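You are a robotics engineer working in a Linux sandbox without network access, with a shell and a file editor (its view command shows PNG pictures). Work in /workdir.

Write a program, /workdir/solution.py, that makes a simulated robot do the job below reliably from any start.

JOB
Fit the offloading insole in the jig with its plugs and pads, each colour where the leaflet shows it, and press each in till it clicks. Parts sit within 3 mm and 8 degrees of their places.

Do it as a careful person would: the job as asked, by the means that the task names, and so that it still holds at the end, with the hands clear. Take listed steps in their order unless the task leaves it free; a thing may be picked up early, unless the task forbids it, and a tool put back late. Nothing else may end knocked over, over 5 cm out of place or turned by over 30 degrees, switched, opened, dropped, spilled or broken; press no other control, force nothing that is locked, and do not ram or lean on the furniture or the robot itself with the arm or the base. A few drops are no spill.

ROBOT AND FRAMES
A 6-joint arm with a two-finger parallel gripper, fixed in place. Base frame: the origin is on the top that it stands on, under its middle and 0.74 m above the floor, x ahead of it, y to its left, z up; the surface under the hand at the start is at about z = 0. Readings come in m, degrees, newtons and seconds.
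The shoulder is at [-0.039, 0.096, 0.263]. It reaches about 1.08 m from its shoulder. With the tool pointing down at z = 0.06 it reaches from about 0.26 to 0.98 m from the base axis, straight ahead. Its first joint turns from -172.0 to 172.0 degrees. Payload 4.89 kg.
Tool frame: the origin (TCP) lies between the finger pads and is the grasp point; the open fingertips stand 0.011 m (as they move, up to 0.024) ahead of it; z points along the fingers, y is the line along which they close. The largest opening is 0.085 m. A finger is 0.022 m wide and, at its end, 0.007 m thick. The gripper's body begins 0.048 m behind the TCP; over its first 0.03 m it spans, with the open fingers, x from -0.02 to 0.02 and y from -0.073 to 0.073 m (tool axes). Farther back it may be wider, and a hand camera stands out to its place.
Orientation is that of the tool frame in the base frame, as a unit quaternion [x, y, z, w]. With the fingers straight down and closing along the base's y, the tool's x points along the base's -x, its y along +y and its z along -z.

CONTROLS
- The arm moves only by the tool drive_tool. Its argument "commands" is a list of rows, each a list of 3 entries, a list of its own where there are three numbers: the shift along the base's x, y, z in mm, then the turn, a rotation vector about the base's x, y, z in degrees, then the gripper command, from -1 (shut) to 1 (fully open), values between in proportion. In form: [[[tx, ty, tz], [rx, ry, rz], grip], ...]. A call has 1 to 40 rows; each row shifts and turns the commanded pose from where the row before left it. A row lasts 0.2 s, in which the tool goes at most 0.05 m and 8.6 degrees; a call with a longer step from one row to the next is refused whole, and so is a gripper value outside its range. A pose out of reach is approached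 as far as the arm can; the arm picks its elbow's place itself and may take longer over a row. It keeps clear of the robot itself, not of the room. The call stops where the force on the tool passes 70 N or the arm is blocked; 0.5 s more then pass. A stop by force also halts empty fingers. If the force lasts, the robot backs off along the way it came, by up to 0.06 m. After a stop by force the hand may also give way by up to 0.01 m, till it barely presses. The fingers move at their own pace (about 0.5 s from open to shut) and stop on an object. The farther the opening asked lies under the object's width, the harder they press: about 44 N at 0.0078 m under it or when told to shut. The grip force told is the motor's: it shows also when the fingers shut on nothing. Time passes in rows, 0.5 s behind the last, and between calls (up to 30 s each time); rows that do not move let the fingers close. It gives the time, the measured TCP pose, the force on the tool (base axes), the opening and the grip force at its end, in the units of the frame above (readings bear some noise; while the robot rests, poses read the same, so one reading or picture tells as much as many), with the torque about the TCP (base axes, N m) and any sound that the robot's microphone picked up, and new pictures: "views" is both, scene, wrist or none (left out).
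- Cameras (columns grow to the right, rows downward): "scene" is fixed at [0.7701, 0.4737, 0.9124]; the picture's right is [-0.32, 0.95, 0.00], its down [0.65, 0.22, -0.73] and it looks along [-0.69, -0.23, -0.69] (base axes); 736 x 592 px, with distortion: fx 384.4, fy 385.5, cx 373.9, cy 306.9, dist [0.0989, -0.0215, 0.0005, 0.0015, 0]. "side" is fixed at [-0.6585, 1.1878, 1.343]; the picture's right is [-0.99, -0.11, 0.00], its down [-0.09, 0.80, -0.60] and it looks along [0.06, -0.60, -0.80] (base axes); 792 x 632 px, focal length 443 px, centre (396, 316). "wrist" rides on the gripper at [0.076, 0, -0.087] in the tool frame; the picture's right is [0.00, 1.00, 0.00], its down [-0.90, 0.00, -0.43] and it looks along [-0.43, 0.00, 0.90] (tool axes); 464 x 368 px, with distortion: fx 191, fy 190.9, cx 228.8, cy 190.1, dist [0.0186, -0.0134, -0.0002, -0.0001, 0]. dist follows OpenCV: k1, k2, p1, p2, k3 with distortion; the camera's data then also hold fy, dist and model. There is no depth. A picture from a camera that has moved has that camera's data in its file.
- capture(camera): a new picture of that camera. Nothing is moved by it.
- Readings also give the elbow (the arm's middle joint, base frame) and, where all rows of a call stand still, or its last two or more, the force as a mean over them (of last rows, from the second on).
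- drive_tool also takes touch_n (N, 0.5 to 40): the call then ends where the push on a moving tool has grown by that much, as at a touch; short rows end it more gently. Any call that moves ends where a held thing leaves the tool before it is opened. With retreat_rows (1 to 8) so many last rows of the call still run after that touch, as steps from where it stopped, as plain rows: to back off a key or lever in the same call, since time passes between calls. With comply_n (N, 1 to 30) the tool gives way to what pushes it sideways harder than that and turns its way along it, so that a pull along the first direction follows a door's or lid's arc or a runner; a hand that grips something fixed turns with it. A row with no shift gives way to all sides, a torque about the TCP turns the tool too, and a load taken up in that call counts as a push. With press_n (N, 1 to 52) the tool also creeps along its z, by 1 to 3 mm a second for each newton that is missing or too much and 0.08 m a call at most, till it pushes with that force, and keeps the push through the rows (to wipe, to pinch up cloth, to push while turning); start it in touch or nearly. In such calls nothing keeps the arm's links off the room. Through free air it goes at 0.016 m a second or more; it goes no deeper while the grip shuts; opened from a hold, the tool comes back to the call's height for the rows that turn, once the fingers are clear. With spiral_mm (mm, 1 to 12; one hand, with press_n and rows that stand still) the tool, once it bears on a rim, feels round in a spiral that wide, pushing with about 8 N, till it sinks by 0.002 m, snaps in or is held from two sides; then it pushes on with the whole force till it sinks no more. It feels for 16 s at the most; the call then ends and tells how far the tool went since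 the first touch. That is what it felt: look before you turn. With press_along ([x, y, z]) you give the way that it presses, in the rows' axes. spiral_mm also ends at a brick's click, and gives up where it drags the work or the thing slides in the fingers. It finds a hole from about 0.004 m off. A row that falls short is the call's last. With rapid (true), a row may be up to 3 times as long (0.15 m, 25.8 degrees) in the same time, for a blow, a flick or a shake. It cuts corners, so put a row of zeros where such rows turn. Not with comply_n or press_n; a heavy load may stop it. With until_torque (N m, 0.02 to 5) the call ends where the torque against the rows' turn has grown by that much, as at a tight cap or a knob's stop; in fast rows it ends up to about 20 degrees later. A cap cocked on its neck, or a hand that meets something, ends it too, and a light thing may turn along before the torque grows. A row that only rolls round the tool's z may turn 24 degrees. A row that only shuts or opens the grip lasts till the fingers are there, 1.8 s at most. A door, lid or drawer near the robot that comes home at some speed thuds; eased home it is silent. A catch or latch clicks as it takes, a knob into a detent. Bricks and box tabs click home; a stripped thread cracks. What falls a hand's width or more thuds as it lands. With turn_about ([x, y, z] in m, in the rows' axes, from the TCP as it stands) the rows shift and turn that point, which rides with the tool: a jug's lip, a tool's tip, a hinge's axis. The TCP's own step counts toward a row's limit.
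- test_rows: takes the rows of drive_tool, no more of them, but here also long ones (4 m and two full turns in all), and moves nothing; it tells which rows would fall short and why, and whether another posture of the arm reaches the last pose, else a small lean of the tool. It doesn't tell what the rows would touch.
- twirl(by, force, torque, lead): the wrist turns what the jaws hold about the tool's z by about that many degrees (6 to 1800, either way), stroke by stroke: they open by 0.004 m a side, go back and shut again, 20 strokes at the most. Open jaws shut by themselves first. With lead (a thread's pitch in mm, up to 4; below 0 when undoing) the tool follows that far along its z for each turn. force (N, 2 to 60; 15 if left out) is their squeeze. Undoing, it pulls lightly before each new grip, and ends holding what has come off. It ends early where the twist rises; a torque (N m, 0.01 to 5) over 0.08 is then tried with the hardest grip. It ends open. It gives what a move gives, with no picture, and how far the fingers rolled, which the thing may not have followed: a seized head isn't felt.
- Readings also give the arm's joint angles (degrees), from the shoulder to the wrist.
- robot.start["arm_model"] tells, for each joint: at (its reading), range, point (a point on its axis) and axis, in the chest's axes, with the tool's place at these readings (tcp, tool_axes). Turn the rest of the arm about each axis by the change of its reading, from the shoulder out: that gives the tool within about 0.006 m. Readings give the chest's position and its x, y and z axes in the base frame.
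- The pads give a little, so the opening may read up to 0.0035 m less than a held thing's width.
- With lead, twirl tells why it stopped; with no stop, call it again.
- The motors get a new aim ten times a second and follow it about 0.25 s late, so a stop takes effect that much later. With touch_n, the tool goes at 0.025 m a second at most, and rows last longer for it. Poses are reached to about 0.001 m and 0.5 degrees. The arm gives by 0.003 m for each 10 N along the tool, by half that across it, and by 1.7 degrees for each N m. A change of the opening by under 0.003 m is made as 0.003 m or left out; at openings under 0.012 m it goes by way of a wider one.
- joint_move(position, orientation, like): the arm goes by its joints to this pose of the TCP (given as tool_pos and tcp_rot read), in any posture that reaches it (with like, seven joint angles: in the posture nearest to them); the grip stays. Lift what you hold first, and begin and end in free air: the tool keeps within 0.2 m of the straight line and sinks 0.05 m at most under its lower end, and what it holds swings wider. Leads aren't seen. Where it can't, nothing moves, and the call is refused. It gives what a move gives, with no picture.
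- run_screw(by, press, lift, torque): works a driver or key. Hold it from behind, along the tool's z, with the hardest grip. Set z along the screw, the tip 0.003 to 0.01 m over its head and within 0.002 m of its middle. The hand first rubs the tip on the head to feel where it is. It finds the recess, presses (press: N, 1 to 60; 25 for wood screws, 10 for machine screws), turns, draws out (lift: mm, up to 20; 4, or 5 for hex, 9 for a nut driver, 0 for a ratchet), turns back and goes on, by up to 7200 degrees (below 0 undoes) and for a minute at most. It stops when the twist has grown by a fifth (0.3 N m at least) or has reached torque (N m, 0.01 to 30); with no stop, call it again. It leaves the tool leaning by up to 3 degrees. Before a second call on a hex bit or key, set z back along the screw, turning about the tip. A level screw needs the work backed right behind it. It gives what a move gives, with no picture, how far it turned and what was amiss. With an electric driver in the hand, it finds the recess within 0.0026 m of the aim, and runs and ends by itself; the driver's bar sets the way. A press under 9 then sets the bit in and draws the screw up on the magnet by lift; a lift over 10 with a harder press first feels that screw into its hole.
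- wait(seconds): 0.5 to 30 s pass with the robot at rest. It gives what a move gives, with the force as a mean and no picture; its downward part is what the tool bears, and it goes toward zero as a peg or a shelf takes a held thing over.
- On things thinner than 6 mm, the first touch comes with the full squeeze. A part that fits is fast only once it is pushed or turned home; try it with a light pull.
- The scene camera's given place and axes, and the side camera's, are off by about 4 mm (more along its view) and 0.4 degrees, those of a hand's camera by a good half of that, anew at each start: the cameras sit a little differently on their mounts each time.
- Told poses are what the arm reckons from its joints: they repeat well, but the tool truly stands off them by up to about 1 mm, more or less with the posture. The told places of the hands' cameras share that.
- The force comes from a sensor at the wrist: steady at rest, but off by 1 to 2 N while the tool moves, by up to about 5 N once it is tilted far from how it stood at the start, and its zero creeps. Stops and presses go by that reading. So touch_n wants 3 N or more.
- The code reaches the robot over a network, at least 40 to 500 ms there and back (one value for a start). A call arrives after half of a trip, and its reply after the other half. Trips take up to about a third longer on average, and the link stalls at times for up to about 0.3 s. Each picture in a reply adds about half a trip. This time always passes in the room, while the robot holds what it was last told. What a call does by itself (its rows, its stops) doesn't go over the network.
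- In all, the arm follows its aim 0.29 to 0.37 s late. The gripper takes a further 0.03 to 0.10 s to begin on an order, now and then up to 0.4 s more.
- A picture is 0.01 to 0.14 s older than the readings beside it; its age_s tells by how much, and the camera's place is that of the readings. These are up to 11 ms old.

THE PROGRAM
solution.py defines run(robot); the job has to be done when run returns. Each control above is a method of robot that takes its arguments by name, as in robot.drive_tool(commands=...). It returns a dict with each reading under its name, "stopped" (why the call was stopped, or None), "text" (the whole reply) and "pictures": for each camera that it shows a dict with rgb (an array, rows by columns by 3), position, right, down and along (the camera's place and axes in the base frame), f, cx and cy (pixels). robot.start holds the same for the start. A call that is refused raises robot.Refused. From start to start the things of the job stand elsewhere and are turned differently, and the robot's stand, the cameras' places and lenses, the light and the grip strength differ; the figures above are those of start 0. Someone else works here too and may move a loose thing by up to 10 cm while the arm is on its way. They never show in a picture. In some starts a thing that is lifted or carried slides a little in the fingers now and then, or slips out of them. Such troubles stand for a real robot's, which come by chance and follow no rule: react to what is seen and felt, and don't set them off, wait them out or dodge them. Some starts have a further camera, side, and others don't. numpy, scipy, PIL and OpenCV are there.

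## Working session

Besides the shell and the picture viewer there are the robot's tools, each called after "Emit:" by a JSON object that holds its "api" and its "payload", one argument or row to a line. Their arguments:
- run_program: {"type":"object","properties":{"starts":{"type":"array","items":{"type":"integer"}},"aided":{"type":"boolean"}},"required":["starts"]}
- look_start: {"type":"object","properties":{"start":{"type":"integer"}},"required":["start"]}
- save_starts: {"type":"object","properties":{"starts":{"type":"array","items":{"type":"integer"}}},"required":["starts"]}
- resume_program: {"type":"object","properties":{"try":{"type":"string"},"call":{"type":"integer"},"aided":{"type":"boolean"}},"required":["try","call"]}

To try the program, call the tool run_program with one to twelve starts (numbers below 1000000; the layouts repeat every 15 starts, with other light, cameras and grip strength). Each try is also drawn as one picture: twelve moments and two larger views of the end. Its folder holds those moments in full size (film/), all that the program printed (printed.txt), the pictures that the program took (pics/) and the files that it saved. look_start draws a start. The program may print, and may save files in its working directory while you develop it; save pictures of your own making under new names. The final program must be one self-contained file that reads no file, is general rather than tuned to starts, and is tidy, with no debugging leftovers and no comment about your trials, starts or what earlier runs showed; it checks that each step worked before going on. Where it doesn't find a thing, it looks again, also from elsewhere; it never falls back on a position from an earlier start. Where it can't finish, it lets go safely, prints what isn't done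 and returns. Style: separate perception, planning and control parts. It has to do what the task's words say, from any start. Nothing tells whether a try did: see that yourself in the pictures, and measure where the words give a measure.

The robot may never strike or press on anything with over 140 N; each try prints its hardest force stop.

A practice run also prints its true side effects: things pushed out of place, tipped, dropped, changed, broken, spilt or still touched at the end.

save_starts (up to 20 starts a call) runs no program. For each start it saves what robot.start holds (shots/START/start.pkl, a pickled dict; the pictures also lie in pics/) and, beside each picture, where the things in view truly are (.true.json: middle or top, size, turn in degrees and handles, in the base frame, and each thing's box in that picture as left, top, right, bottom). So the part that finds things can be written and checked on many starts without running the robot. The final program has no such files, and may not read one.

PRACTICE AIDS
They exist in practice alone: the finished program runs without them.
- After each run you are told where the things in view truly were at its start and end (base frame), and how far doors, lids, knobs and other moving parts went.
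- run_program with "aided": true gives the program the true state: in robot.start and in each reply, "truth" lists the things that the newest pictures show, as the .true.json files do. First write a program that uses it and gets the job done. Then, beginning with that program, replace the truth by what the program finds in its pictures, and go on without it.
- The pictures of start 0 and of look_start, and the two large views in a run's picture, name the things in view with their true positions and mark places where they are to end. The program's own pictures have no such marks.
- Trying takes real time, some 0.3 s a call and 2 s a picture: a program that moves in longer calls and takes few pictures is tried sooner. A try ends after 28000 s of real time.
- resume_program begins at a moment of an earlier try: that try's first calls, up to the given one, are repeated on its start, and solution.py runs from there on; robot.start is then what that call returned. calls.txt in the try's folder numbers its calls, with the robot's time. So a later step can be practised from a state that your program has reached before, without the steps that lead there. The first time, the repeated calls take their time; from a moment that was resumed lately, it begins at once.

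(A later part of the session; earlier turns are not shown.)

Emit:
{"api": "run_program", "payload": {
  "starts": [9,23,25,28]
}}

```text
start 9: the program ran to its end; ended at 918 s after 550 calls; force stops 0; side effects: none; picture: runs/019_start9/film.png
truly, at the start (base frame, m): heel plug middle [0.942, -0.308, 0.011], turned 39.0 degrees; arch pad middle [0.653, -0.376, 0.013], turned 37.0 degrees; side wedge middle [0.196, -0.319, 0.014], turned -132.0 degrees; forefoot dome middle [0.047, -0.386, 0.015], turned 33.0 degrees; toe bar middle [0.916, -0.152, 0.014], turned -39.0 degrees; medium plug middle [0.881, -0.349, 0.013], turned 44.0 degrees; firm plug middle [0.722, -0.19, 0.013], turned -165.0 degrees; soft plug middle [0.901, -0.232, 0.013], turned 157.0 degrees
truly, at the end (base frame, m): heel plug middle [0.588, -0.221, 0.019], turned 35.0 degrees; arch pad middle [0.513, -0.235, 0.023], turned -179.0 degrees; side wedge middle [0.516, -0.199, 0.021], turned -180.0 degrees; forefoot dome middle [0.456, -0.221, 0.022], turned 180.0 degrees; toe bar middle [0.389, -0.212, 0.021], turned -180.0 degrees; soft plug middle [0.364, -0.247, 0.019], turned 0.0 degrees; medium plug middle [0.43, -0.186, 0.019], turned 0.0 degrees; firm plug middle [0.422, -0.204, 0.019], turned -60.0 degrees; firm plug middle [0.416, -0.221, 0.019], turned 180.0 degrees; medium plug middle [0.414, -0.239, 0.019], turned -180.0 degrees; soft plug middle [0.417, -0.257, 0.019], turned 121.0 degrees; offloading insole middle [0.48, -0.221, 0.017], turned -180.0 degrees; insole jig middle [0.48, -0.225, 0.01], turned -180.0 degrees; insole leaflet middle [0.507, -0.533, 0.133], turned 178.0 degrees; insole right board middle [0.158, -0.26, 0.004],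 turned 180.0 degrees; insole left board middle [0.802, -0.26, 0.004], turned -180.0 degrees
-367.65   32.86] lean 13 dip -11 head -147 -> [ 591.3  -350.11   25.73] lean 0 dip -0 head -147 w 23.9 open 33.9 flipped False hold [-14.09   2.39  20.53] result tilt 0
[ 686.4 # 80]   grip asked 16.9 reads 24.0 force 26
[ 694.3 # 80]   feel in put_down short 1.7 [-0.1, 0.4, 0.0]
[ 711.7 # 84] fit green [ 581.38 -359.44    5.46] yaw 37.4 tilt 0.0 misfit 0.20 low -0.0
[ 722.3 # 84]   grip asked 16.6 reads 23.7 force 26
[ 723.8 # 85]   held [ 0.05  0.54  0.33 -0.01  0.7  -0.33]
[ 730.9 # 86]   insole [ 0.08  0.64  0.16 -0.03 -0.   -0.02] share 0.94
[ 730.9 # 86]   held [ 0.51  0.09 -0.04  0.02 -0.22 -0.24]
[ 735.5 # 86]   entry 4 [-0.28  0.35 -2.74 -0.13] [0.6, 0.1, 0.0] [-0.1, 0.09, 0.0]
[ 743.6 # 86]   feel in bed_in short 3.3 [0.0, -0.5, 0.7]
[ 750.1 # 86]    ['heard: snap'] [-8.4, 6.0, 35.9] z 53.8
arch: the green part clicked in
[ 765.7 # 90] fit orange [ 915.11 -151.86   13.29] yaw -38.9 tilt 0.0 misfit 0.86 low 7.8
[ 776.5 # 90]   grip asked 8.0 reads 14.1 force 26
[ 778.2 # 91]   held [0.62 1.09 0.03 0.02 0.06 3.36]
[ 785.0 # 92]   insole [ 0.91  0.42  0.51  0.01 -0.    0.1 ] share 1.00
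[ 785.0 # 92]   held [ 0.43 -0.32 -0.04 -0.   -0.12 -0.8 ]
[ 788.5 # 92]   entry 4 [ 0.18 -0.06 -3.24 -0.06] [-0.2, 0.4, -0.3] [-0.04, 0.02, 0.0]
[ 796.3 # 92]   feel in bed_in short 2.9 [0.4, 0.0, 1.2]
[ 800.2 # 92]    ['heard: snap'] [-3.7, 4.3, 21.8] z 49.6
toe bar: the orange part clicked in
[ 801.9 # 92] flip to True
[ 827.5 # 96] fit teal [  45.13 -387.27   13.57] yaw 33.6 tilt 0.0 misfit 0.48 low 8.1
[ 827.5 # 96]   no direct plan
[ 827.5 # 96]   move [  48.47 -389.24   33.68] lean 10 dip -10 head -41 -> [ 233.75 -283.27   33.11] lean 10 dip -10 head -41 w 37.5 open 47.5 flipped True hold [ 0.27 -0.74 20.47] result tilt 0
[ 844.8 # 96]   grip asked 30.5 reads 37.5 force 26
[ 853.6 # 96]   feel in put_down short 1.2 [0.2, 0.2, 0.5]
[ 877.1 #100] fit teal [ 229.8 -281.1   13.7] yaw 33.6 tilt 0.0 misfit 0.21 low 8.2
[ 889.3 #100]   grip asked 20.0 reads 26.7 force 26
[ 891.0 #101]   held [-0.66  0.39 -0.09  0.   -0.19  0.03]
[ 898.0 #102]   insole [-0.77 -1.4   0.19 -0.    0.07  0.12] share 1.00
[ 898.0 #102]   held [ 0.31  0.   -0.12  0.01 -0.27  0.21]
[ 901.6 #102]   entry 4 [ 0.27  0.19 -2.82 -0.34] [-1.0, -0.3, -0.2] [-0.02, 0.04, 0.0]
[ 909.4 #102]   feel in bed_in short 3.5 [0.0, 0.2, 1.0]
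[ 913.3 #102]    ['heard: snap'] [-1.2, 0.6, 21.8] z 52.4
forefoot dome: the teal part clicked in
[ 917.4 #103] lacking []
All parts are fitted.
[ 917.4 #103] end; cpu 34

start 23: the program ran to its end; ended at 918 s after 589 calls; force stops 0; side effects: none; picture: runs/019_start23/film.png
truly, at the start (base frame, m): heel plug middle [0.713, 0.167, 0.012], turned 113.0 degrees; arch pad middle [0.757, 0.299, 0.016], turned -134.0 degrees; side wedge middle [0.28, -0.198, 0.014], turned 9.0 degrees; forefoot dome middle [0.239, -0.283, 0.015], turned -149.0 degrees; toe bar middle [0.655, 0.442, 0.014], turned 113.0 degrees; soft plug middle [0.197, -0.25, 0.013], turned -28.0 degrees; medium plug middle [0.838, 0.308, 0.013], turned 3.0 degrees; firm plug middle [0.371, -0.136, 0.013], turned 131.0 degrees; firm plug middle [0.581, 0.331, 0.013], turned -129.0 degrees; medium plug middle [0.2, -0.057, 0.013], turned -155.0 degrees; soft plug middle [0.695, 0.396, 0.013], turned -58.0 degrees; offloading insole middle [0.425, 0.112, 0.017], turned -135.0 degrees; insole jig middle [0.428, 0.11, 0.01], turned -135.0 degrees; insole leaflet middle [0.633, -0.123, 0.133], turned -136.0 degrees; insole right board middle [0.224, -0.138, 0.004], turned -135.0 degrees
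truly, at the end (base frame, m): heel plug middle [0.502, 0.189, 0.019], turned 114.0 degrees; arch pad middle [0.458, 0.126, 0.023], turned -135.0 degrees; side wedge middle [0.435, 0.153, 0.021], turned -136.0 degrees; forefoot dome middle [0.408, 0.096, 0.022], turned -135.0 degrees; toe bar middle [0.354, 0.055, 0.021], turned -135.0 degrees; soft plug middle [0.361, 0.012, 0.019], turned -17.0 degrees; medium plug middle [0.365, 0.102, 0.019], turned 45.0 degrees; firm plug middle [0.38, 0.068, 0.019], turned 105.0 degrees; firm plug middle [0.372, 0.084, 0.019], turned -135.0 degrees; medium plug middle [0.391, 0.053, 0.019], turned -135.0 degrees; soft plug middle [0.406, 0.043, 0.019], turned -75.0 degrees; offloading insole middle [0.425, 0.113, 0.017], turned -135.0 degrees; insole jig middle [0.428, 0.11, 0.01], turned -135.0 degrees; insole leaflet middle [0.633, -0.123, 0.133], turned -136.0 degrees; insole right board middle [0.224, -0.138, 0.004], turned -135.0 degrees; insole left board middle [0.687, 0.322, 0.004], turned -144.0 degrees
ple part slipped; trying again
[ 730.5 # 96] fit purple [ 281.21 -201.07   13.37] yaw 6.9 tilt 0.0 misfit 0.35 low 7.9
[ 739.9 # 96]   grip asked 11.7 reads 17.9 force 33
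[ 741.3 # 97]   held [-0.08 -0.31  0.17  0.    0.19  0.7 ]
[ 750.2 # 98]   insole [ 0.09  1.35  0.19  0.02 -0.01 -0.29] share 0.90
[ 750.2 # 98]   held [ 0.51 -0.24  0.11 -0.01  0.07  0.25]
[ 753.5 # 98]   entry 4 [ 0.17 -0.43 -3.37  0.18] [0.6, 0.8, -0.2] [-0.09, 0.08, 0.02]
[ 761.1 # 98]   feel in bed_in short 3.7 [0.3, 0.8, 1.0]
[ 763.5 # 98]    ['heard: snap'] [0.8, 0.5, 12.3] z 50.8
side wedge: the purple part clicked in
[ 765.2 # 98] flip to False
[ 786.2 #102] fit green [756.88 300.91  13.6 ] yaw -134.0 tilt 0.0 misfit 0.35 low 8.1
[ 795.2 #102]   grip asked 16.6 reads 23.8 force 38
[ 796.7 #103]   held [-0.33  0.14  0.3  -0.06  0.44  0.06]
[ 801.2 #104]   insole [-0.23  0.87  0.49  0.01  0.    0.04] share 0.86
[ 801.2 #104]   held [ 0.68  0.18  0.03 -0.   -0.08 -0.62]
[ 804.3 #104]   entry 4 [ 0.23  0.02 -1.95 -0.1 ] [-0.3, 0.4, 1.8] [-0.08, 0.0, 0.01]
[ 811.7 #104]   feel in bed_in short 3.5 [0.4, 0.9, 0.0]
[ 816.7 #104]    ['heard: snap'] [-7.5, 0.8, 31.9] z 54.6
arch: the green part clicked in
[ 829.8 #108] fit orange [655.49 441.75  13.43] yaw 113.4 tilt 0.0 misfit 0.62 low 7.9
[ 838.8 #108]   grip asked 8.0 reads 14.0 force 28
[ 840.3 #109]   held [-1.12  1.28 -0.    0.02 -0.04 -4.25]
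[ 846.0 #110]   insole [-0.11 -0.26  0.16 -0.04  0.09 -0.03] share 0.84
[ 846.0 #110]   held None
[ 847.3 #111]   insole [-0.31  0.26 -0.05 -0.07  0.12 -0.03] share 0.93
[ 847.3 #111]   held [ 0.92 -0.06 -0.01  0.   -0.11  1.  ]
[ 850.6 #111]   entry 4 [ 0.11  0.3  -3.25  0.34] [0.3, 0.6, 0.2] [-0.16, 0.02, 0.03]
[ 858.4 #111]   feel in bed_in short 3.5 [0.2, 0.9, 1.9]
[ 860.9 #111]    ['heard: snap'] [3.8, 0.3, 4.3] z 50.7
toe bar: the orange part clicked in
[ 881.9 #115] fit teal [ 238.86 -282.71   13.48] yaw -148.9 tilt 0.0 misfit 0.28 low 8.0
[ 891.8 #115]   grip asked 20.0 reads 26.9 force 38
[ 893.4 #116]   held [ 0.1   0.36  0.37  0.01  0.58 -0.75]
[ 898.9 #117]   insole [ 0.32  0.11  0.43 -0.02  0.03 -0.22] share 0.96
[ 898.9 #117]   held [ 0.2  -0.35 -0.08 -0.   -0.22 -1.68]
[ 903.3 #117]   entry 4 [ 0.14  0.16 -2.99 -0.02] [-0.1, 0.6, -0.2] [-0.09, 0.03, 0.03]
[ 910.3 #117]   feel in bed_in short 3.7 [-0.2, 1.2, 0.3]
[ 912.8 #117]    ['heard: snap'] [-3.7, 0.7, 16.5] z 52.6
forefoot dome: the teal part clicked in
[ 917.6 #118] lacking []
All parts are fitted.
[ 917.6 #118] end; cpu 34

start 25: the program ran to its end; ended at 1086 s after 622 calls; force stops 0; side effects: none; picture: runs/019_start25/film.png
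truly, at the start (base frame, m): heel plug middle [0.376, 0.606, 0.013], turned 41.0 degrees; arch pad middle [0.36, 0.449, 0.016], turned -89.0 degrees; side wedge middle [0.315, -0.22, 0.014], turned -16.0 degrees; forefoot dome middle [0.379, 0.006, 0.015], turned 78.0 degrees; toe bar middle [0.213, 0.67, 0.014], turned -129.0 degrees; soft plug middle [0.404, -0.057, 0.007], turned 117.0 degrees; medium plug middle [0.409, 0.493, 0.007], turned -75.0 degrees; firm plug middle [0.329, -0.164, 0.013], turned -170.0 degrees; firm plug middle [0.19, 0.472, 0.013], turned -75.0 degrees; medium plug middle [0.185, -0.052, 0.013], turned -110.0 degrees; soft plug middle [0.24, 0.602, 0.013], turned 96.0 degrees; insole left board middle [0.26, 0.552, 0.004], turned -90.0 degrees; offloading insole middle [0.221, 0.23, 0.017], turned -90.0 degrees; insole jig middle [0.225, 0.23, 0.01], turned -90.0 degrees
truly, at the end (base frame, m): heel plug middle [0.222, 0.338, 0.019], turned 60.0 degrees; arch pad middle [0.236, 0.262, 0.023], turned -90.0 degrees; side wedge middle [0.2, 0.265, 0.021], turned -90.0 degrees; forefoot dome middle [0.221, 0.206, 0.022], turned -89.0 degrees; toe bar middle [0.212, 0.138, 0.021], turned -90.0 degrees; soft plug middle [0.247, 0.114, 0.019], turned 29.0 degrees; medium plug middle [0.186, 0.18, 0.019], turned -30.0 degrees; firm plug middle [0.204, 0.172, 0.019], turned -151.0 degrees; firm plug middle [0.221, 0.166, 0.019], turned -30.0 degrees; medium plug middle [0.239, 0.164, 0.019], turned -91.0 degrees; soft plug middle [0.257, 0.167, 0.019], turned 90.0 degrees; offloading insole middle [0.221, 0.23, 0.017], turned -90.0 degrees; insole jig middle [0.225, 0.23, 0.01], turned -90.0 degrees; insole leaflet middle [0.533, 0.198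, 0.133], turned -91.0 degrees; insole right board middle [0.26, -0.092, 0.004], turned -90.0 degrees; insole left board middle [0.26, 0.552, 0.004], turned -90.0 degrees
['heard: snap'] [0.7, 1.0, 19.8] z 50.3
side wedge: the purple part clicked in
[ 880.6 # 95] fit green [358.83 449.8   13.59] yaw -89.1 tilt 0.0 misfit 0.20 low 8.1
[ 892.4 # 95]   grip asked 16.6 reads 23.5 force 38
[ 894.0 # 96]   held [ 0.03  0.04  0.14 -0.09  0.04 -0.02]
[ 898.0 # 97]   insole [ 0.02 -0.5   0.35  0.03  0.   -0.3 ] share 0.90
[ 898.0 # 97]   held [ 0.31 -0.07 -0.12  0.02 -0.39  0.45]
[ 901.4 # 97]   entry 4 [ 0.03 -0.43 -1.3   0.09] [0.4, 1.4, 5.1] [-0.09, 0.02, 0.05]
[ 905.0 # 97]   entry 14 [ 0.03 -0.03 -2.8   0.09] [0.8, 0.0, -1.0] [-0.01, 0.08, 0.03]
[ 912.4 # 97]   feel in bed_in short 3.5 [0.3, 0.4, 0.1]
[ 917.3 # 97]    ['heard: snap'] [1.8, 2.0, 29.7] z 54.5
arch: the green part clicked in
[ 918.9 # 97] flip to False
[ 940.0 #101] fit orange [212.54 670.74  13.6 ] yaw -128.7 tilt 0.0 misfit 0.51 low 8.1
[ 940.0 #101]   no direct plan
[ 940.0 #101]   move [216.48 660.94  33.38] lean 0 dip -0 head -72 -> [235.84 469.9   33.07] lean 0 dip -0 head -72 w 15.0 open 25.0 flipped False hold [10.53 -0.73 19.77] result tilt 0
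[ 953.3 #101]   grip asked 8.0 reads 14.8 force 32
[ 961.8 #101]   feel in put_down short 2.2 [-0.3, 0.2, -0.8]
[ 964.7 #101] flip to True
[ 992.5 #105] fit orange [232.72 480.16  13.61] yaw -131.1 tilt 0.0 misfit 0.26 low 8.1
[1003.0 #105]   grip asked 8.0 reads 14.0 force 31
[1004.4 #106]   held [-0.27  0.46  0.1   0.09  0.21  1.87]
[1009.0 #107]   insole [ 0.5  -0.67  0.24 -0.03  0.03 -0.02] share 0.99
[1009.0 #107]   held [ 0.2  -0.13 -0.05 -0.   -0.14  0.08]
[1014.5 #107]   entry 4 [ 0.05  0.46 -3.16  0.09] [-0.1, -0.4, -0.5] [0.07, 0.03, 0.02]
[1022.2 #107]   feel in bed_in short 3.3 [0.7, -0.1, -0.3]
[1025.9 #107]    ['heard: snap'] [2.2, -0.3, 21.6] z 50.1
toe bar: the orange part clicked in
[1042.2 #111] fit teal [379.71   4.44  13.39] yaw 77.4 tilt 0.0 misfit 0.30 low 7.9
[1052.1 #111]   grip asked 20.0 reads 26.9 force 38
[1053.7 #112]   held [-0.4  -0.01  0.1  -0.    0.11  0.03]
[1061.7 #113]   insole [ 0.44 -0.9   0.65 -0.06  0.   -0.17] share 0.99
[1061.7 #113]   held [ 0.21 -0.04 -0.11 -0.   -0.32 -0.39]
[1065.1 #113]   entry 4 [ 0.35  0.13 -1.61  0.08] [-0.9, 0.5, 3.6] [-0.01, -0.03, 0.03]
[1068.7 #113]   entry 14 [ 0.55  0.33 -3.11  0.08] [-0.8, 0.2, -1.7] [-0.08, 0.11, 0.05]
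[1075.9 #113]   feel in bed_in short 3.4 [0.1, 0.2, -0.6]
[1080.9 #113]    ['heard: snap'] [2.1, 1.3, 30.3] z 52.2
forefoot dome: the teal part clicked in
[1085.9 #114] lacking []
All parts are fitted.
[1085.9 #114] end; cpu 31

start 28: the program ran to its end; ended at 1087 s after 619 calls; force stops 0; side effects: none; picture: runs/019_start28/film.png
truly, at the start (base frame, m): heel plug middle [0.64, 0.139, 0.013], turned -166.0 degrees; arch pad middle [0.847, 0.29, 0.01], turned 122.0 degrees; side wedge middle [0.146, -0.326, 0.012], turned -21.0 degrees; forefoot dome middle [0.328, -0.233, 0.015], turned -11.0 degrees; toe bar middle [0.642, 0.316, 0.014], turned -54.0 degrees; soft plug middle [0.21, -0.173, 0.013], turned -87.0 degrees; medium plug middle [0.776, 0.18, 0.005], turned -166.0 degrees; firm plug middle [0.196, -0.36, 0.013], turned 29.0 degrees; firm plug middle [0.539, 0.27, 0.013], turned -120.0 degrees; soft plug middle [0.686, 0.334, 0.013], turned 138.0 degrees; insole left board middle [0.645, 0.277, 0.004], turned -135.0 degrees; offloading insole middle [0.39, 0.077, 0.017], turned -135.0 degrees; insole jig middle [0.392, 0.074, 0.01], turned -135.0 degrees
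truly, at the end (base frame, m): heel plug middle [0.467, 0.153, 0.019], turned -161.0 degrees; arch pad middle [0.423, 0.09, 0.023], turned -135.0 degrees; side wedge middle [0.4, 0.118, 0.021], turned -135.0 degrees; forefoot dome middle [0.373, 0.06, 0.022], turned -135.0 degrees; toe bar middle [0.318, 0.019, 0.021], turned -135.0 degrees; soft plug middle [0.326, -0.023, 0.019], turned -75.0 degrees; medium plug middle [0.33, 0.067, 0.019], turned -15.0 degrees; firm plug middle [0.336, 0.049, 0.019], turned 45.0 degrees; firm plug middle [0.345, 0.032, 0.019], turned -77.0 degrees; medium plug middle [0.356, 0.018, 0.019], turned -135.0 degrees; soft plug middle [0.371, 0.007, 0.019], turned 165.0 degrees; offloading insole middle [0.39, 0.077, 0.017], turned -135.0 degrees; insole jig middle [0.392, 0.074, 0.01], turned -135.0 degrees; insole leaflet middle [0.622, -0.129, 0.133], turned -138.0 degrees; insole right board middle [0.192, -0.175, 0.004], turned -134.0 degrees; insole left board middle [0.645, 0.277, 0.004], turned -135.0 degrees
-0.01  0.08] share 0.94
[ 878.0 # 96]   held [ 0.6   0.03 -0.11  0.02 -0.44 -0.13]
[ 881.4 # 96]   entry 4 [-0.09 -0.25 -3.12  0.27] [0.8, -2.0, -0.4] [0.29, 0.04, 0.01]
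[ 889.1 # 96]   feel in bed_in short 3.5 [0.6, -1.6, 0.5]
[ 893.0 # 96]    ['heard: snap'] [-4.9, -1.1, 24.2] z 54.8
arch: the green part clicked in
[ 908.2 #100] fit orange [641.1  316.73  13.83] yaw -54.3 tilt 0.0 misfit 0.55 low 8.3
[ 908.2 #100]   no direct plan
[ 908.2 #100]   move [651.6 317.9  33.6] lean 0 dip -0 head 2 -> [584.4  247.46  33.57] lean 0 dip -0 head 2 w 15.0 open 25.0 flipped False hold [10.53 -0.73 19.77] result tilt 0
[ 921.2 #100]   grip asked 8.0 reads 14.8 force 42
[ 932.3 #100] flip to True
[ 961.2 #104] fit orange [572.78 246.97  13.56] yaw -55.8 tilt 0.0 misfit 0.61 low 8.1
[ 970.1 #104]   grip asked 8.0 reads 14.0 force 30
[ 971.8 #105]   held [0.11 0.48 0.13 0.06 0.36 2.06]
[ 977.0 #106]   insole [ 0.1   0.61  0.68 -0.02  0.01  0.16] share 0.98
[ 977.0 #106]   held [ 0.21  0.21 -0.06  0.   -0.16  1.  ]
[ 980.5 #106]   entry 4 [ 0.34 -0.16 -3.35  0.06] [0.6, -1.7, -0.1] [0.24, 0.08, 0.01]
[ 988.6 #106]   feel in bed_in short 3.3 [1.0, -1.5, 0.5]
[ 992.4 #106]    ['heard: snap'] [1.0, -2.6, 23.1] z 50.1
toe bar: the orange part clicked in
[1002.5 #109]   explore 3 [  0.3   -0.26   0.07 224.55 -21.05  21.38] [  0.26  -0.28   0.06 164.47   8.03  28.9 ]
[1007.6 #110] fit teal [ 326.3  -233.35   13.04] yaw -14.6 tilt 26.4 misfit 0.47 low 0.2
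[1007.6 #110]   move [ 335.59 -238.52   31.92] lean 17 dip 15 head 152 -> [ 292.39 -176.03   34.5 ] lean 10 dip -10 head 152 w 27.3 open 37.3 flipped True hold [-5.21  2.25 20.92] result tilt 0
[1018.7 #110]   grip asked 20.3 reads 27.2 force 40
[1026.4 #110]   feel in put_down short 2.1 [0.5, -2.0, 0.6]
[1041.8 #114] fit teal [ 290.78 -177.94   13.53] yaw -15.1 tilt 0.0 misfit 0.34 low 8.0
[1051.6 #114]   grip asked 20.0 reads 26.7 force 40
[1053.3 #115]   held [-0.11 -0.12  0.37  0.01  0.4  -0.04]
[1059.7 #116]   insole [ 0.27  0.69  0.19 -0.01  0.01  0.  ] share 0.96
[1059.7 #116]   held [ 0.4  -0.28 -0.1   0.   -0.25 -0.33]
[1063.3 #116]   entry 4 [ 0.48  0.08 -1.15 -0.17] [-0.6, -2.7, 4.8] [0.33, -0.03, 0.01]
[1067.0 #116]   entry 14 [ 0.48 -0.22 -3.05 -0.17] [0.5, -2.0, -0.2] [0.23, 0.08, -0.01]
[1074.3 #116]   feel in bed_in short 3.7 [0.8, -1.2, 0.9]
[1076.9 #116]    ['heard: snap'] [0.7, -2.6, 14.8] z 52.6
forefoot dome: the teal part clicked in
[1086.8 #117] lacking []
All parts are fitted.
[1086.8 #117] end; cpu 35
```

```bash
cd /workdir
cp -r src src_019; for r in runs/018_start{7,3,12} runs/019_start*; do echo "== $r"; grep -B2 -E "trying again" $r/printed.txt | grep -vE "^--|refused|explore" | cut -c1-190; done
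```

```text
== runs/018_start7
== runs/018_start3
[ 107.3 # 18]   grip asked 7.0 reads 7.6 force 0
[ 108.6 # 18]   grip asked 24.0 reads 23.6 force 0
big toe: the red part wasn't gripped; trying again
big toe: the red part isn't where it was; trying again
[ 235.4 # 31]   STOP stopped in row 24: the held thing left the tool; the commanded pose is now the measured one [0.1832, -0.4374, 0.0571] [-94.4, 23.7, 0.0, 127.0, 142.4, 84.7, -147.1]
big toe: the arm didn't get there (stopped in row 24: the held thing left the tool; the commanded pose is now the measured one); trying again
[ 485.4 # 65]   insole [-0.37 -0.1   0.15  0.    0.04 -0.05] share 1.00
[ 485.4 # 65]   held [ 1.24  0.13  0.01 -0.   -0.    1.1 ]
fifth ball: the part has shifted in the fingers; trying again
[ 971.9 #126]   held [-0.21  0.52  0.02  0.01  0.26  3.47]
[ 975.8 #126]   STOP stopped in row 14: the held thing left the tool; the commanded pose is now the measured one [0.3324, -0.6238, 0.0792] [-77.7, 40.6, 0.0, 92.0, 133.0, 90.2, 36.4]
toe bar: the arm didn't get there (stopped in row 14: the held thing left the tool; the commanded pose is now the measured one); trying again
== runs/018_start12
[ 268.3 # 30]   grip asked 7.0 reads 8.1 force 0
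[ 269.6 # 30]   grip asked 24.0 reads 24.1 force 0
second ball: the yellow part wasn't gripped; trying again
second ball: the yellow part isn't where it was; trying again
[ 350.0 # 41]   feel in take short 9.8 [0.8, 0.0, -0.3]
[ 351.2 # 41]   grip asked 24.0 reads 22.7 force 0
second ball: the yellow part wasn't gripped; trying again
== runs/019_start23
[  95.0 # 15]   grip asked 7.0 reads 5.9 force 0
[  96.2 # 15]   grip asked 24.0 reads 24.2 force 0
big toe: the red part wasn't gripped; trying again
big toe: the red part isn't where it was; trying again
[ 330.1 # 44]   feel in take short 26.5 [-0.1, 0.6, 0.5]
[ 331.2 # 44]   grip asked 24.0 reads 22.6 force 0
second ball: the yellow part wasn't gripped; trying again
[ 718.0 # 92]   grip asked 11.7 reads 17.9 force 33
[ 719.5 # 92]   STOP stopped in row 4: the held thing left the tool; the commanded pose is now the measured one [0.2575, -0.2005, 0.0663] [-73.8, 22.7, 0.0, 129.5, -27.7, -90.0, -72.4]
side wedge: the purple part slipped; trying again
== runs/019_start25
[ 614.7 # 62]    ['heard: snap'] [1.4, 0.2, 17.6] z 48.3
fifth ball: the yellow part clicked in
third ball: the blue part isn't where it was; trying again
== runs/019_start28
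== runs/019_start9
```

```bash
cd /workdir; cat src/24_insole.py src/26_leaflet.py; cat dev/build.sh
```

```text
# ======================================================================================
# Perception: the insole and the hand camera's mount
# ======================================================================================

def search_insole(view, around=(0.25, 0.0), reach=0.9, cell=4 * MM):
    """The best match of the insole on its jig anywhere round a point: its score and its pose."""
    grid = raster(np.subtract(around, reach), np.add(around, reach), cell, INSOLE_TOP)
    shade, in_sight = view.look_up(grid, np.log(cv2.GaussianBlur(view.rgb[..., 0], (0, 0), 0.6) + 10), cv2.INTER_LINEAR)
    if not in_sight.any():
        return 0.0, Pose()
    shade = cv2.GaussianBlur(np.where(in_sight, shade - np.median(shade[in_sight]), 0), (0, 0), 0.7)
    half = int(0.2 / cell)
    fine = np.zeros((8 * half + 1,) * 2, np.float32)
    for polygon, value in [(JIG * [1.06, 1.15], 3), (JIG, 2), (INSOLE_EDGE, 3)] + [(s.rim, 1.2) for s in SOCKETS]:
        paint(fine, polygon, -half * cell, cell / 4, value)
    area, pattern = (cv2.GaussianBlur(layer, (0, 0), 3)[::4, ::4] for layer in (np.float32(fine > 0), fine))
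    pattern = pattern - area * pattern.sum() / area.sum()
    best = (0.0, Pose())
    for yaw in range(0, 360, 5):
        spin = cv2.getRotationMatrix2D((half, half), -yaw, 1)
        weights, template = (cv2.warpAffine(layer, spin, area.shape) for layer in (area, pattern))
        total, squares = (cv2.filter2D(layer, -1, weights) for layer in (shade, shade * shade))
        spread = np.maximum(squares - total * total / area.sum(), 0) + 0.01 * area.sum()
        score = cv2.filter2D(shade, -1, template) / np.sqrt(spread * (pattern * pattern).sum())
        at = np.unravel_index(score.argmax(), score.shape)
        if score[at] > best[0]:
            best = (float(score[at]), level(grid[at], yaw))
    return best


def edge_samples(polygon, spacing):
    """Points on the sides of a polygon in the insole's top, clear of its corners, and their tangents."""
    points, tangents = [], []
    for a, b in zip(polygon, np.roll(polygon, -1, axis=0)):
        length = np.linalg.norm(b - a)
        count = max(1, int((length - 2 * MM) / spacing))
        for t in (np.arange(count) - (count - 1) / 2) * spacing / length + 0.5:
            points.append(a + (b - a) * t)
            tangents.append((b - a) / length)
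    return at_height(np.array(points), 0), at_height(np.array(tangents), 0)


def fit_insole(view, guess, sigmas, empty=SOCKETS, hidden=None, reaches=(5, 2.5, 1.5)):
    """Fits the insole's edge and the rims of its empty pockets; also tells the share that matched."""
    samples = [edge_samples(INSOLE_EDGE[::-1], 2.5 * MM)] + [edge_samples(s.rim, 1.5 * MM) for s in empty]
    points, tangents = (np.vstack(column) for column in zip(*samples))
    grey = view.rgb @ np.array([0.15, 0.25, 0.6], np.float32)
    fit = Fit(guess, 9.0, np.zeros((6, 6)))
    for reach in reaches:
        pixels = view.project(fit.pose(points))
        along = unit(view.project(fit.pose(points + 0.1 * MM * tangents)) - pixels)
        normals = np.c_[-along[:, 1], along[:, 0]]
        offset, found = nearest_rise(view, grey, pixels, normals, reach)
        visible = view.inside(pixels, 4)
        if hidden is not None:
            visible &= view.sample(pixels, hidden, cv2.INTER_NEAREST) == 0
        use = found & visible
        if use.sum() < 25:
            return fit, 0.0
        edges = (pixels + offset[:, None] * normals)[use]

        def errors(pose):
            places = pose(points[use])
            return (((edges - view.project(places)) * normals[use]).sum(axis=1) / 0.15,
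                    pixel_slope(view, places, normals[use], pose.p) / 0.15)
        fit = fit_pose(errors, fit.pose, belief(sigmas), 6, guess)
    return fit, float((np.abs(errors(fit.pose)[0]) < 4).sum() / visible.sum())


def nearest_rise(view, grey, pixels, normals, reach):
    """Offsets along the normals to the nearest strong step from dark to light."""
    steps = np.arange(-reach - 0.75, reach + 0.76, 0.25)
    profile = view.sample(pixels[:, None] + steps[None, :, None] * normals[:, None], grey)
    rise, at, rows = profile[:, 4:] - profile[:, :-4], steps[2:-2], np.arange(len(pixels))
    peak = (rise[:, 1:-1] >= rise[:, :-2]) & (rise[:, 1:-1] > rise[:, 2:])
    k = 1 + np.argmax(peak * rise[:, 1:-1] * np.exp(-0.5 * (at[1:-1] / reach) ** 2), axis=1)
    before, top, after = rise[rows, k - 1], rise[rows, k], rise[rows, k + 1]
    offset = at[k] + 0.25 * np.clip((before - after) / (2 * (before - 2 * top + after) - 1e-6), -1, 1)
    return offset, peak[rows, k - 1] & (top > 6)


def calibrate(views, fits, insole):
    """The hand camera's offset from its told pose, and the insole's pose, from several sightings."""
    seen = [view.camera.inv() @ fit.pose for view, fit in zip(views, fits)]
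    wobble = np.diag(np.square([0.12, 0.12, 0.12, 0.03, 0.03, 0.03]))
    roots = [np.linalg.cholesky(np.linalg.inv(np.linalg.inv(fit.information + 1e-3 * np.eye(6)) + wobble)).T
             for fit in fits]
    flat = level([*insole.p[:2], INSOLE_TOP], insole.yaw)

    def residuals(x):
        offset, pose = Pose().nudged(x[:6]), flat.nudged(x[6:])
        gaps = [root @ (view.told @ offset @ relative).step_from(pose)
                for view, relative, root in zip(views, seen, roots)]
        return np.concatenate(gaps + [x / [3, 3, 3, 0.3, 0.3, 0.3, 50, 50, 0.5, 0.1, 0.1, 20]])
    x = least_squares(residuals, np.zeros(12), loss="soft_l1", f_scale=2.0).x
    return Pose().nudged(x[:6]), flat.nudged(x[6:])


def insole_colour(views, insole):
    """The insole's colour in this light, from pixels that are not overexposed where there are any."""
    spots = insole(MM * np.array([(x, y, 0) for x, y in (
        (-134, 0), (-108, 27), (-108, -27), (-80, 0), (-76, 20), (-50, -2), (-30, -5), (0, -12), (0, 22),
        (20, 30), (20, -30), (42, 28), (85, 30), (88, 15), (115, 0), (130, 10), (72, -34))]))
    samples = [view.look_up(spots, cv2.blur(view.rgb, (3, 3))) for view in views]
    colours = np.vstack([values[in_sight] for values, in_sight in samples])
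    usable = colours[colours.max(axis=1) <= max(246, np.percentile(colours.max(axis=1), 15))]
    return np.median(usable / usable[:, 1:2], axis=0) * np.median(colours[:, 1])


# ======================================================================================
# Perception: the leaflet
# ======================================================================================

def on_plan(place):
    """Where the leaflet's view from above shows a place of the insole, in the leaflet's frame."""
    return SHEET(PLAN_ORIGIN + PLAN_SCALE * np.array([place[0], place[1], 0]))


def leaflet_solid(leaflet):
    top = SHEET([0, LEAFLET_HEIGHT / SHEET.R[2, 1], 0])
    side = [(0, 0), (LEAFLET_DEPTH, 0), (top[1], top[2]), (LEAFLET_DEPTH, top[2])]
    return leaflet([(x, y, z) for x in (-LEAFLET_WIDTH / 2, LEAFLET_WIDTH / 2) for y, z in side])


def locate_leaflet(view, palette, guess):
    """The leaflet's pose from the coloured pads in its view from above, or None."""
    marks = []
    for socket in SOCKETS:
        if socket.shape is not HEXAGON:
            colour = next(name for name, shape in SHAPE_OF.items() if shape is socket.shape)
            spot = on_plan(socket.place + socket.shape.centroid[:2])
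            blobs = find_blobs(view, palette, colour, view.hand_mask())
            if blobs:
                marks.append((spot, view.on_plane([blob.pixel for blob in blobs], spot[2])))
    if len(marks) < 4:
        return None
    spots = np.array([spot for spot, _ in marks])
    best, least = None, 2 * MM
    for anchor in marks[0][1]:
        pose = Pose(guess.R, anchor - guess.R @ spots[0])
        seen = np.array([min(places, key=lambda p: np.linalg.norm(p - pose(spot))) for spot, places in marks])
        for use in itertools.combinations(range(len(marks)), 4):
            model, image = spots[list(use)], seen[list(use)]
            spin = np.vdot((model - model.mean(axis=0))[:, :2] @ [1, 1j], (image - image.mean(axis=0))[:, :2] @ [1, 1j])
            R = turn("z", np.angle(spin, deg=True))
            pose = Pose(R, image.mean(axis=0) - R @ model.mean(axis=0))
            gap = np.linalg.norm(pose(model) - image, axis=1).max()
            if gap < least and np.linalg.norm(pose.p - guess.p) < 0.12 and abs(wrap(pose.yaw - guess.yaw)) < 9:
                best, least = pose, gap
    return best


def read_colours(view, palette, leaflet):
    """The colour that the leaflet shows in each socket, or None if one of them is unclear."""
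    colours = {}
    for socket in SOCKETS:
        choices = [name for name, shape in SHAPE_OF.items() if shape is socket.shape]
        if len(choices) > 1:
            pixel = view.project(leaflet(on_plan(socket.place)))
            tint = np.log((view.sample(pixel, cv2.GaussianBlur(view.rgb, (0, 0), 0.8))[0] + 2) / palette.white)
            gap = {name: np.linalg.norm(tint[[0, 2]] - tint[1] - TINTS[name][:2]) for name in choices}
            choices.sort(key=gap.get)
            if gap[choices[0]] > 0.75 * gap[choices[1]]:
                return None
        colours[socket] = choices[0]
    return colours
#!/bin/bash
# build.sh [final]
cd /workdir
cat src/*.py > dev/lib.py
if [ "$1" = final ]; then cp dev/lib.py solution.py; else cat dev/lib.py dev/debug.py $2 > solution.py; fi
python -m py_compile solution.py
```

```bash
cd /workdir && wc -l src/*.py && cat dev/build.sh
```

```text
   107 src/00_head.py
   142 src/10_kit.py
   126 src/20_see.py
   134 src/22_fit.py
   108 src/24_insole.py
    59 src/26_leaflet.py
   246 src/28_parts.py
   275 src/30_reach.py
   213 src/32_grasp.py
   189 src/40_arm.py
   242 src/42_job.py
   254 src/44_fitter.py
  2095 total
#!/bin/bash
# build.sh [final]
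cd /workdir
cat src/*.py > dev/lib.py
if [ "$1" = final ]; then cp dev/lib.py solution.py; else cat dev/lib.py dev/debug.py $2 > solution.py; fi
python -m py_compile solution.py
```

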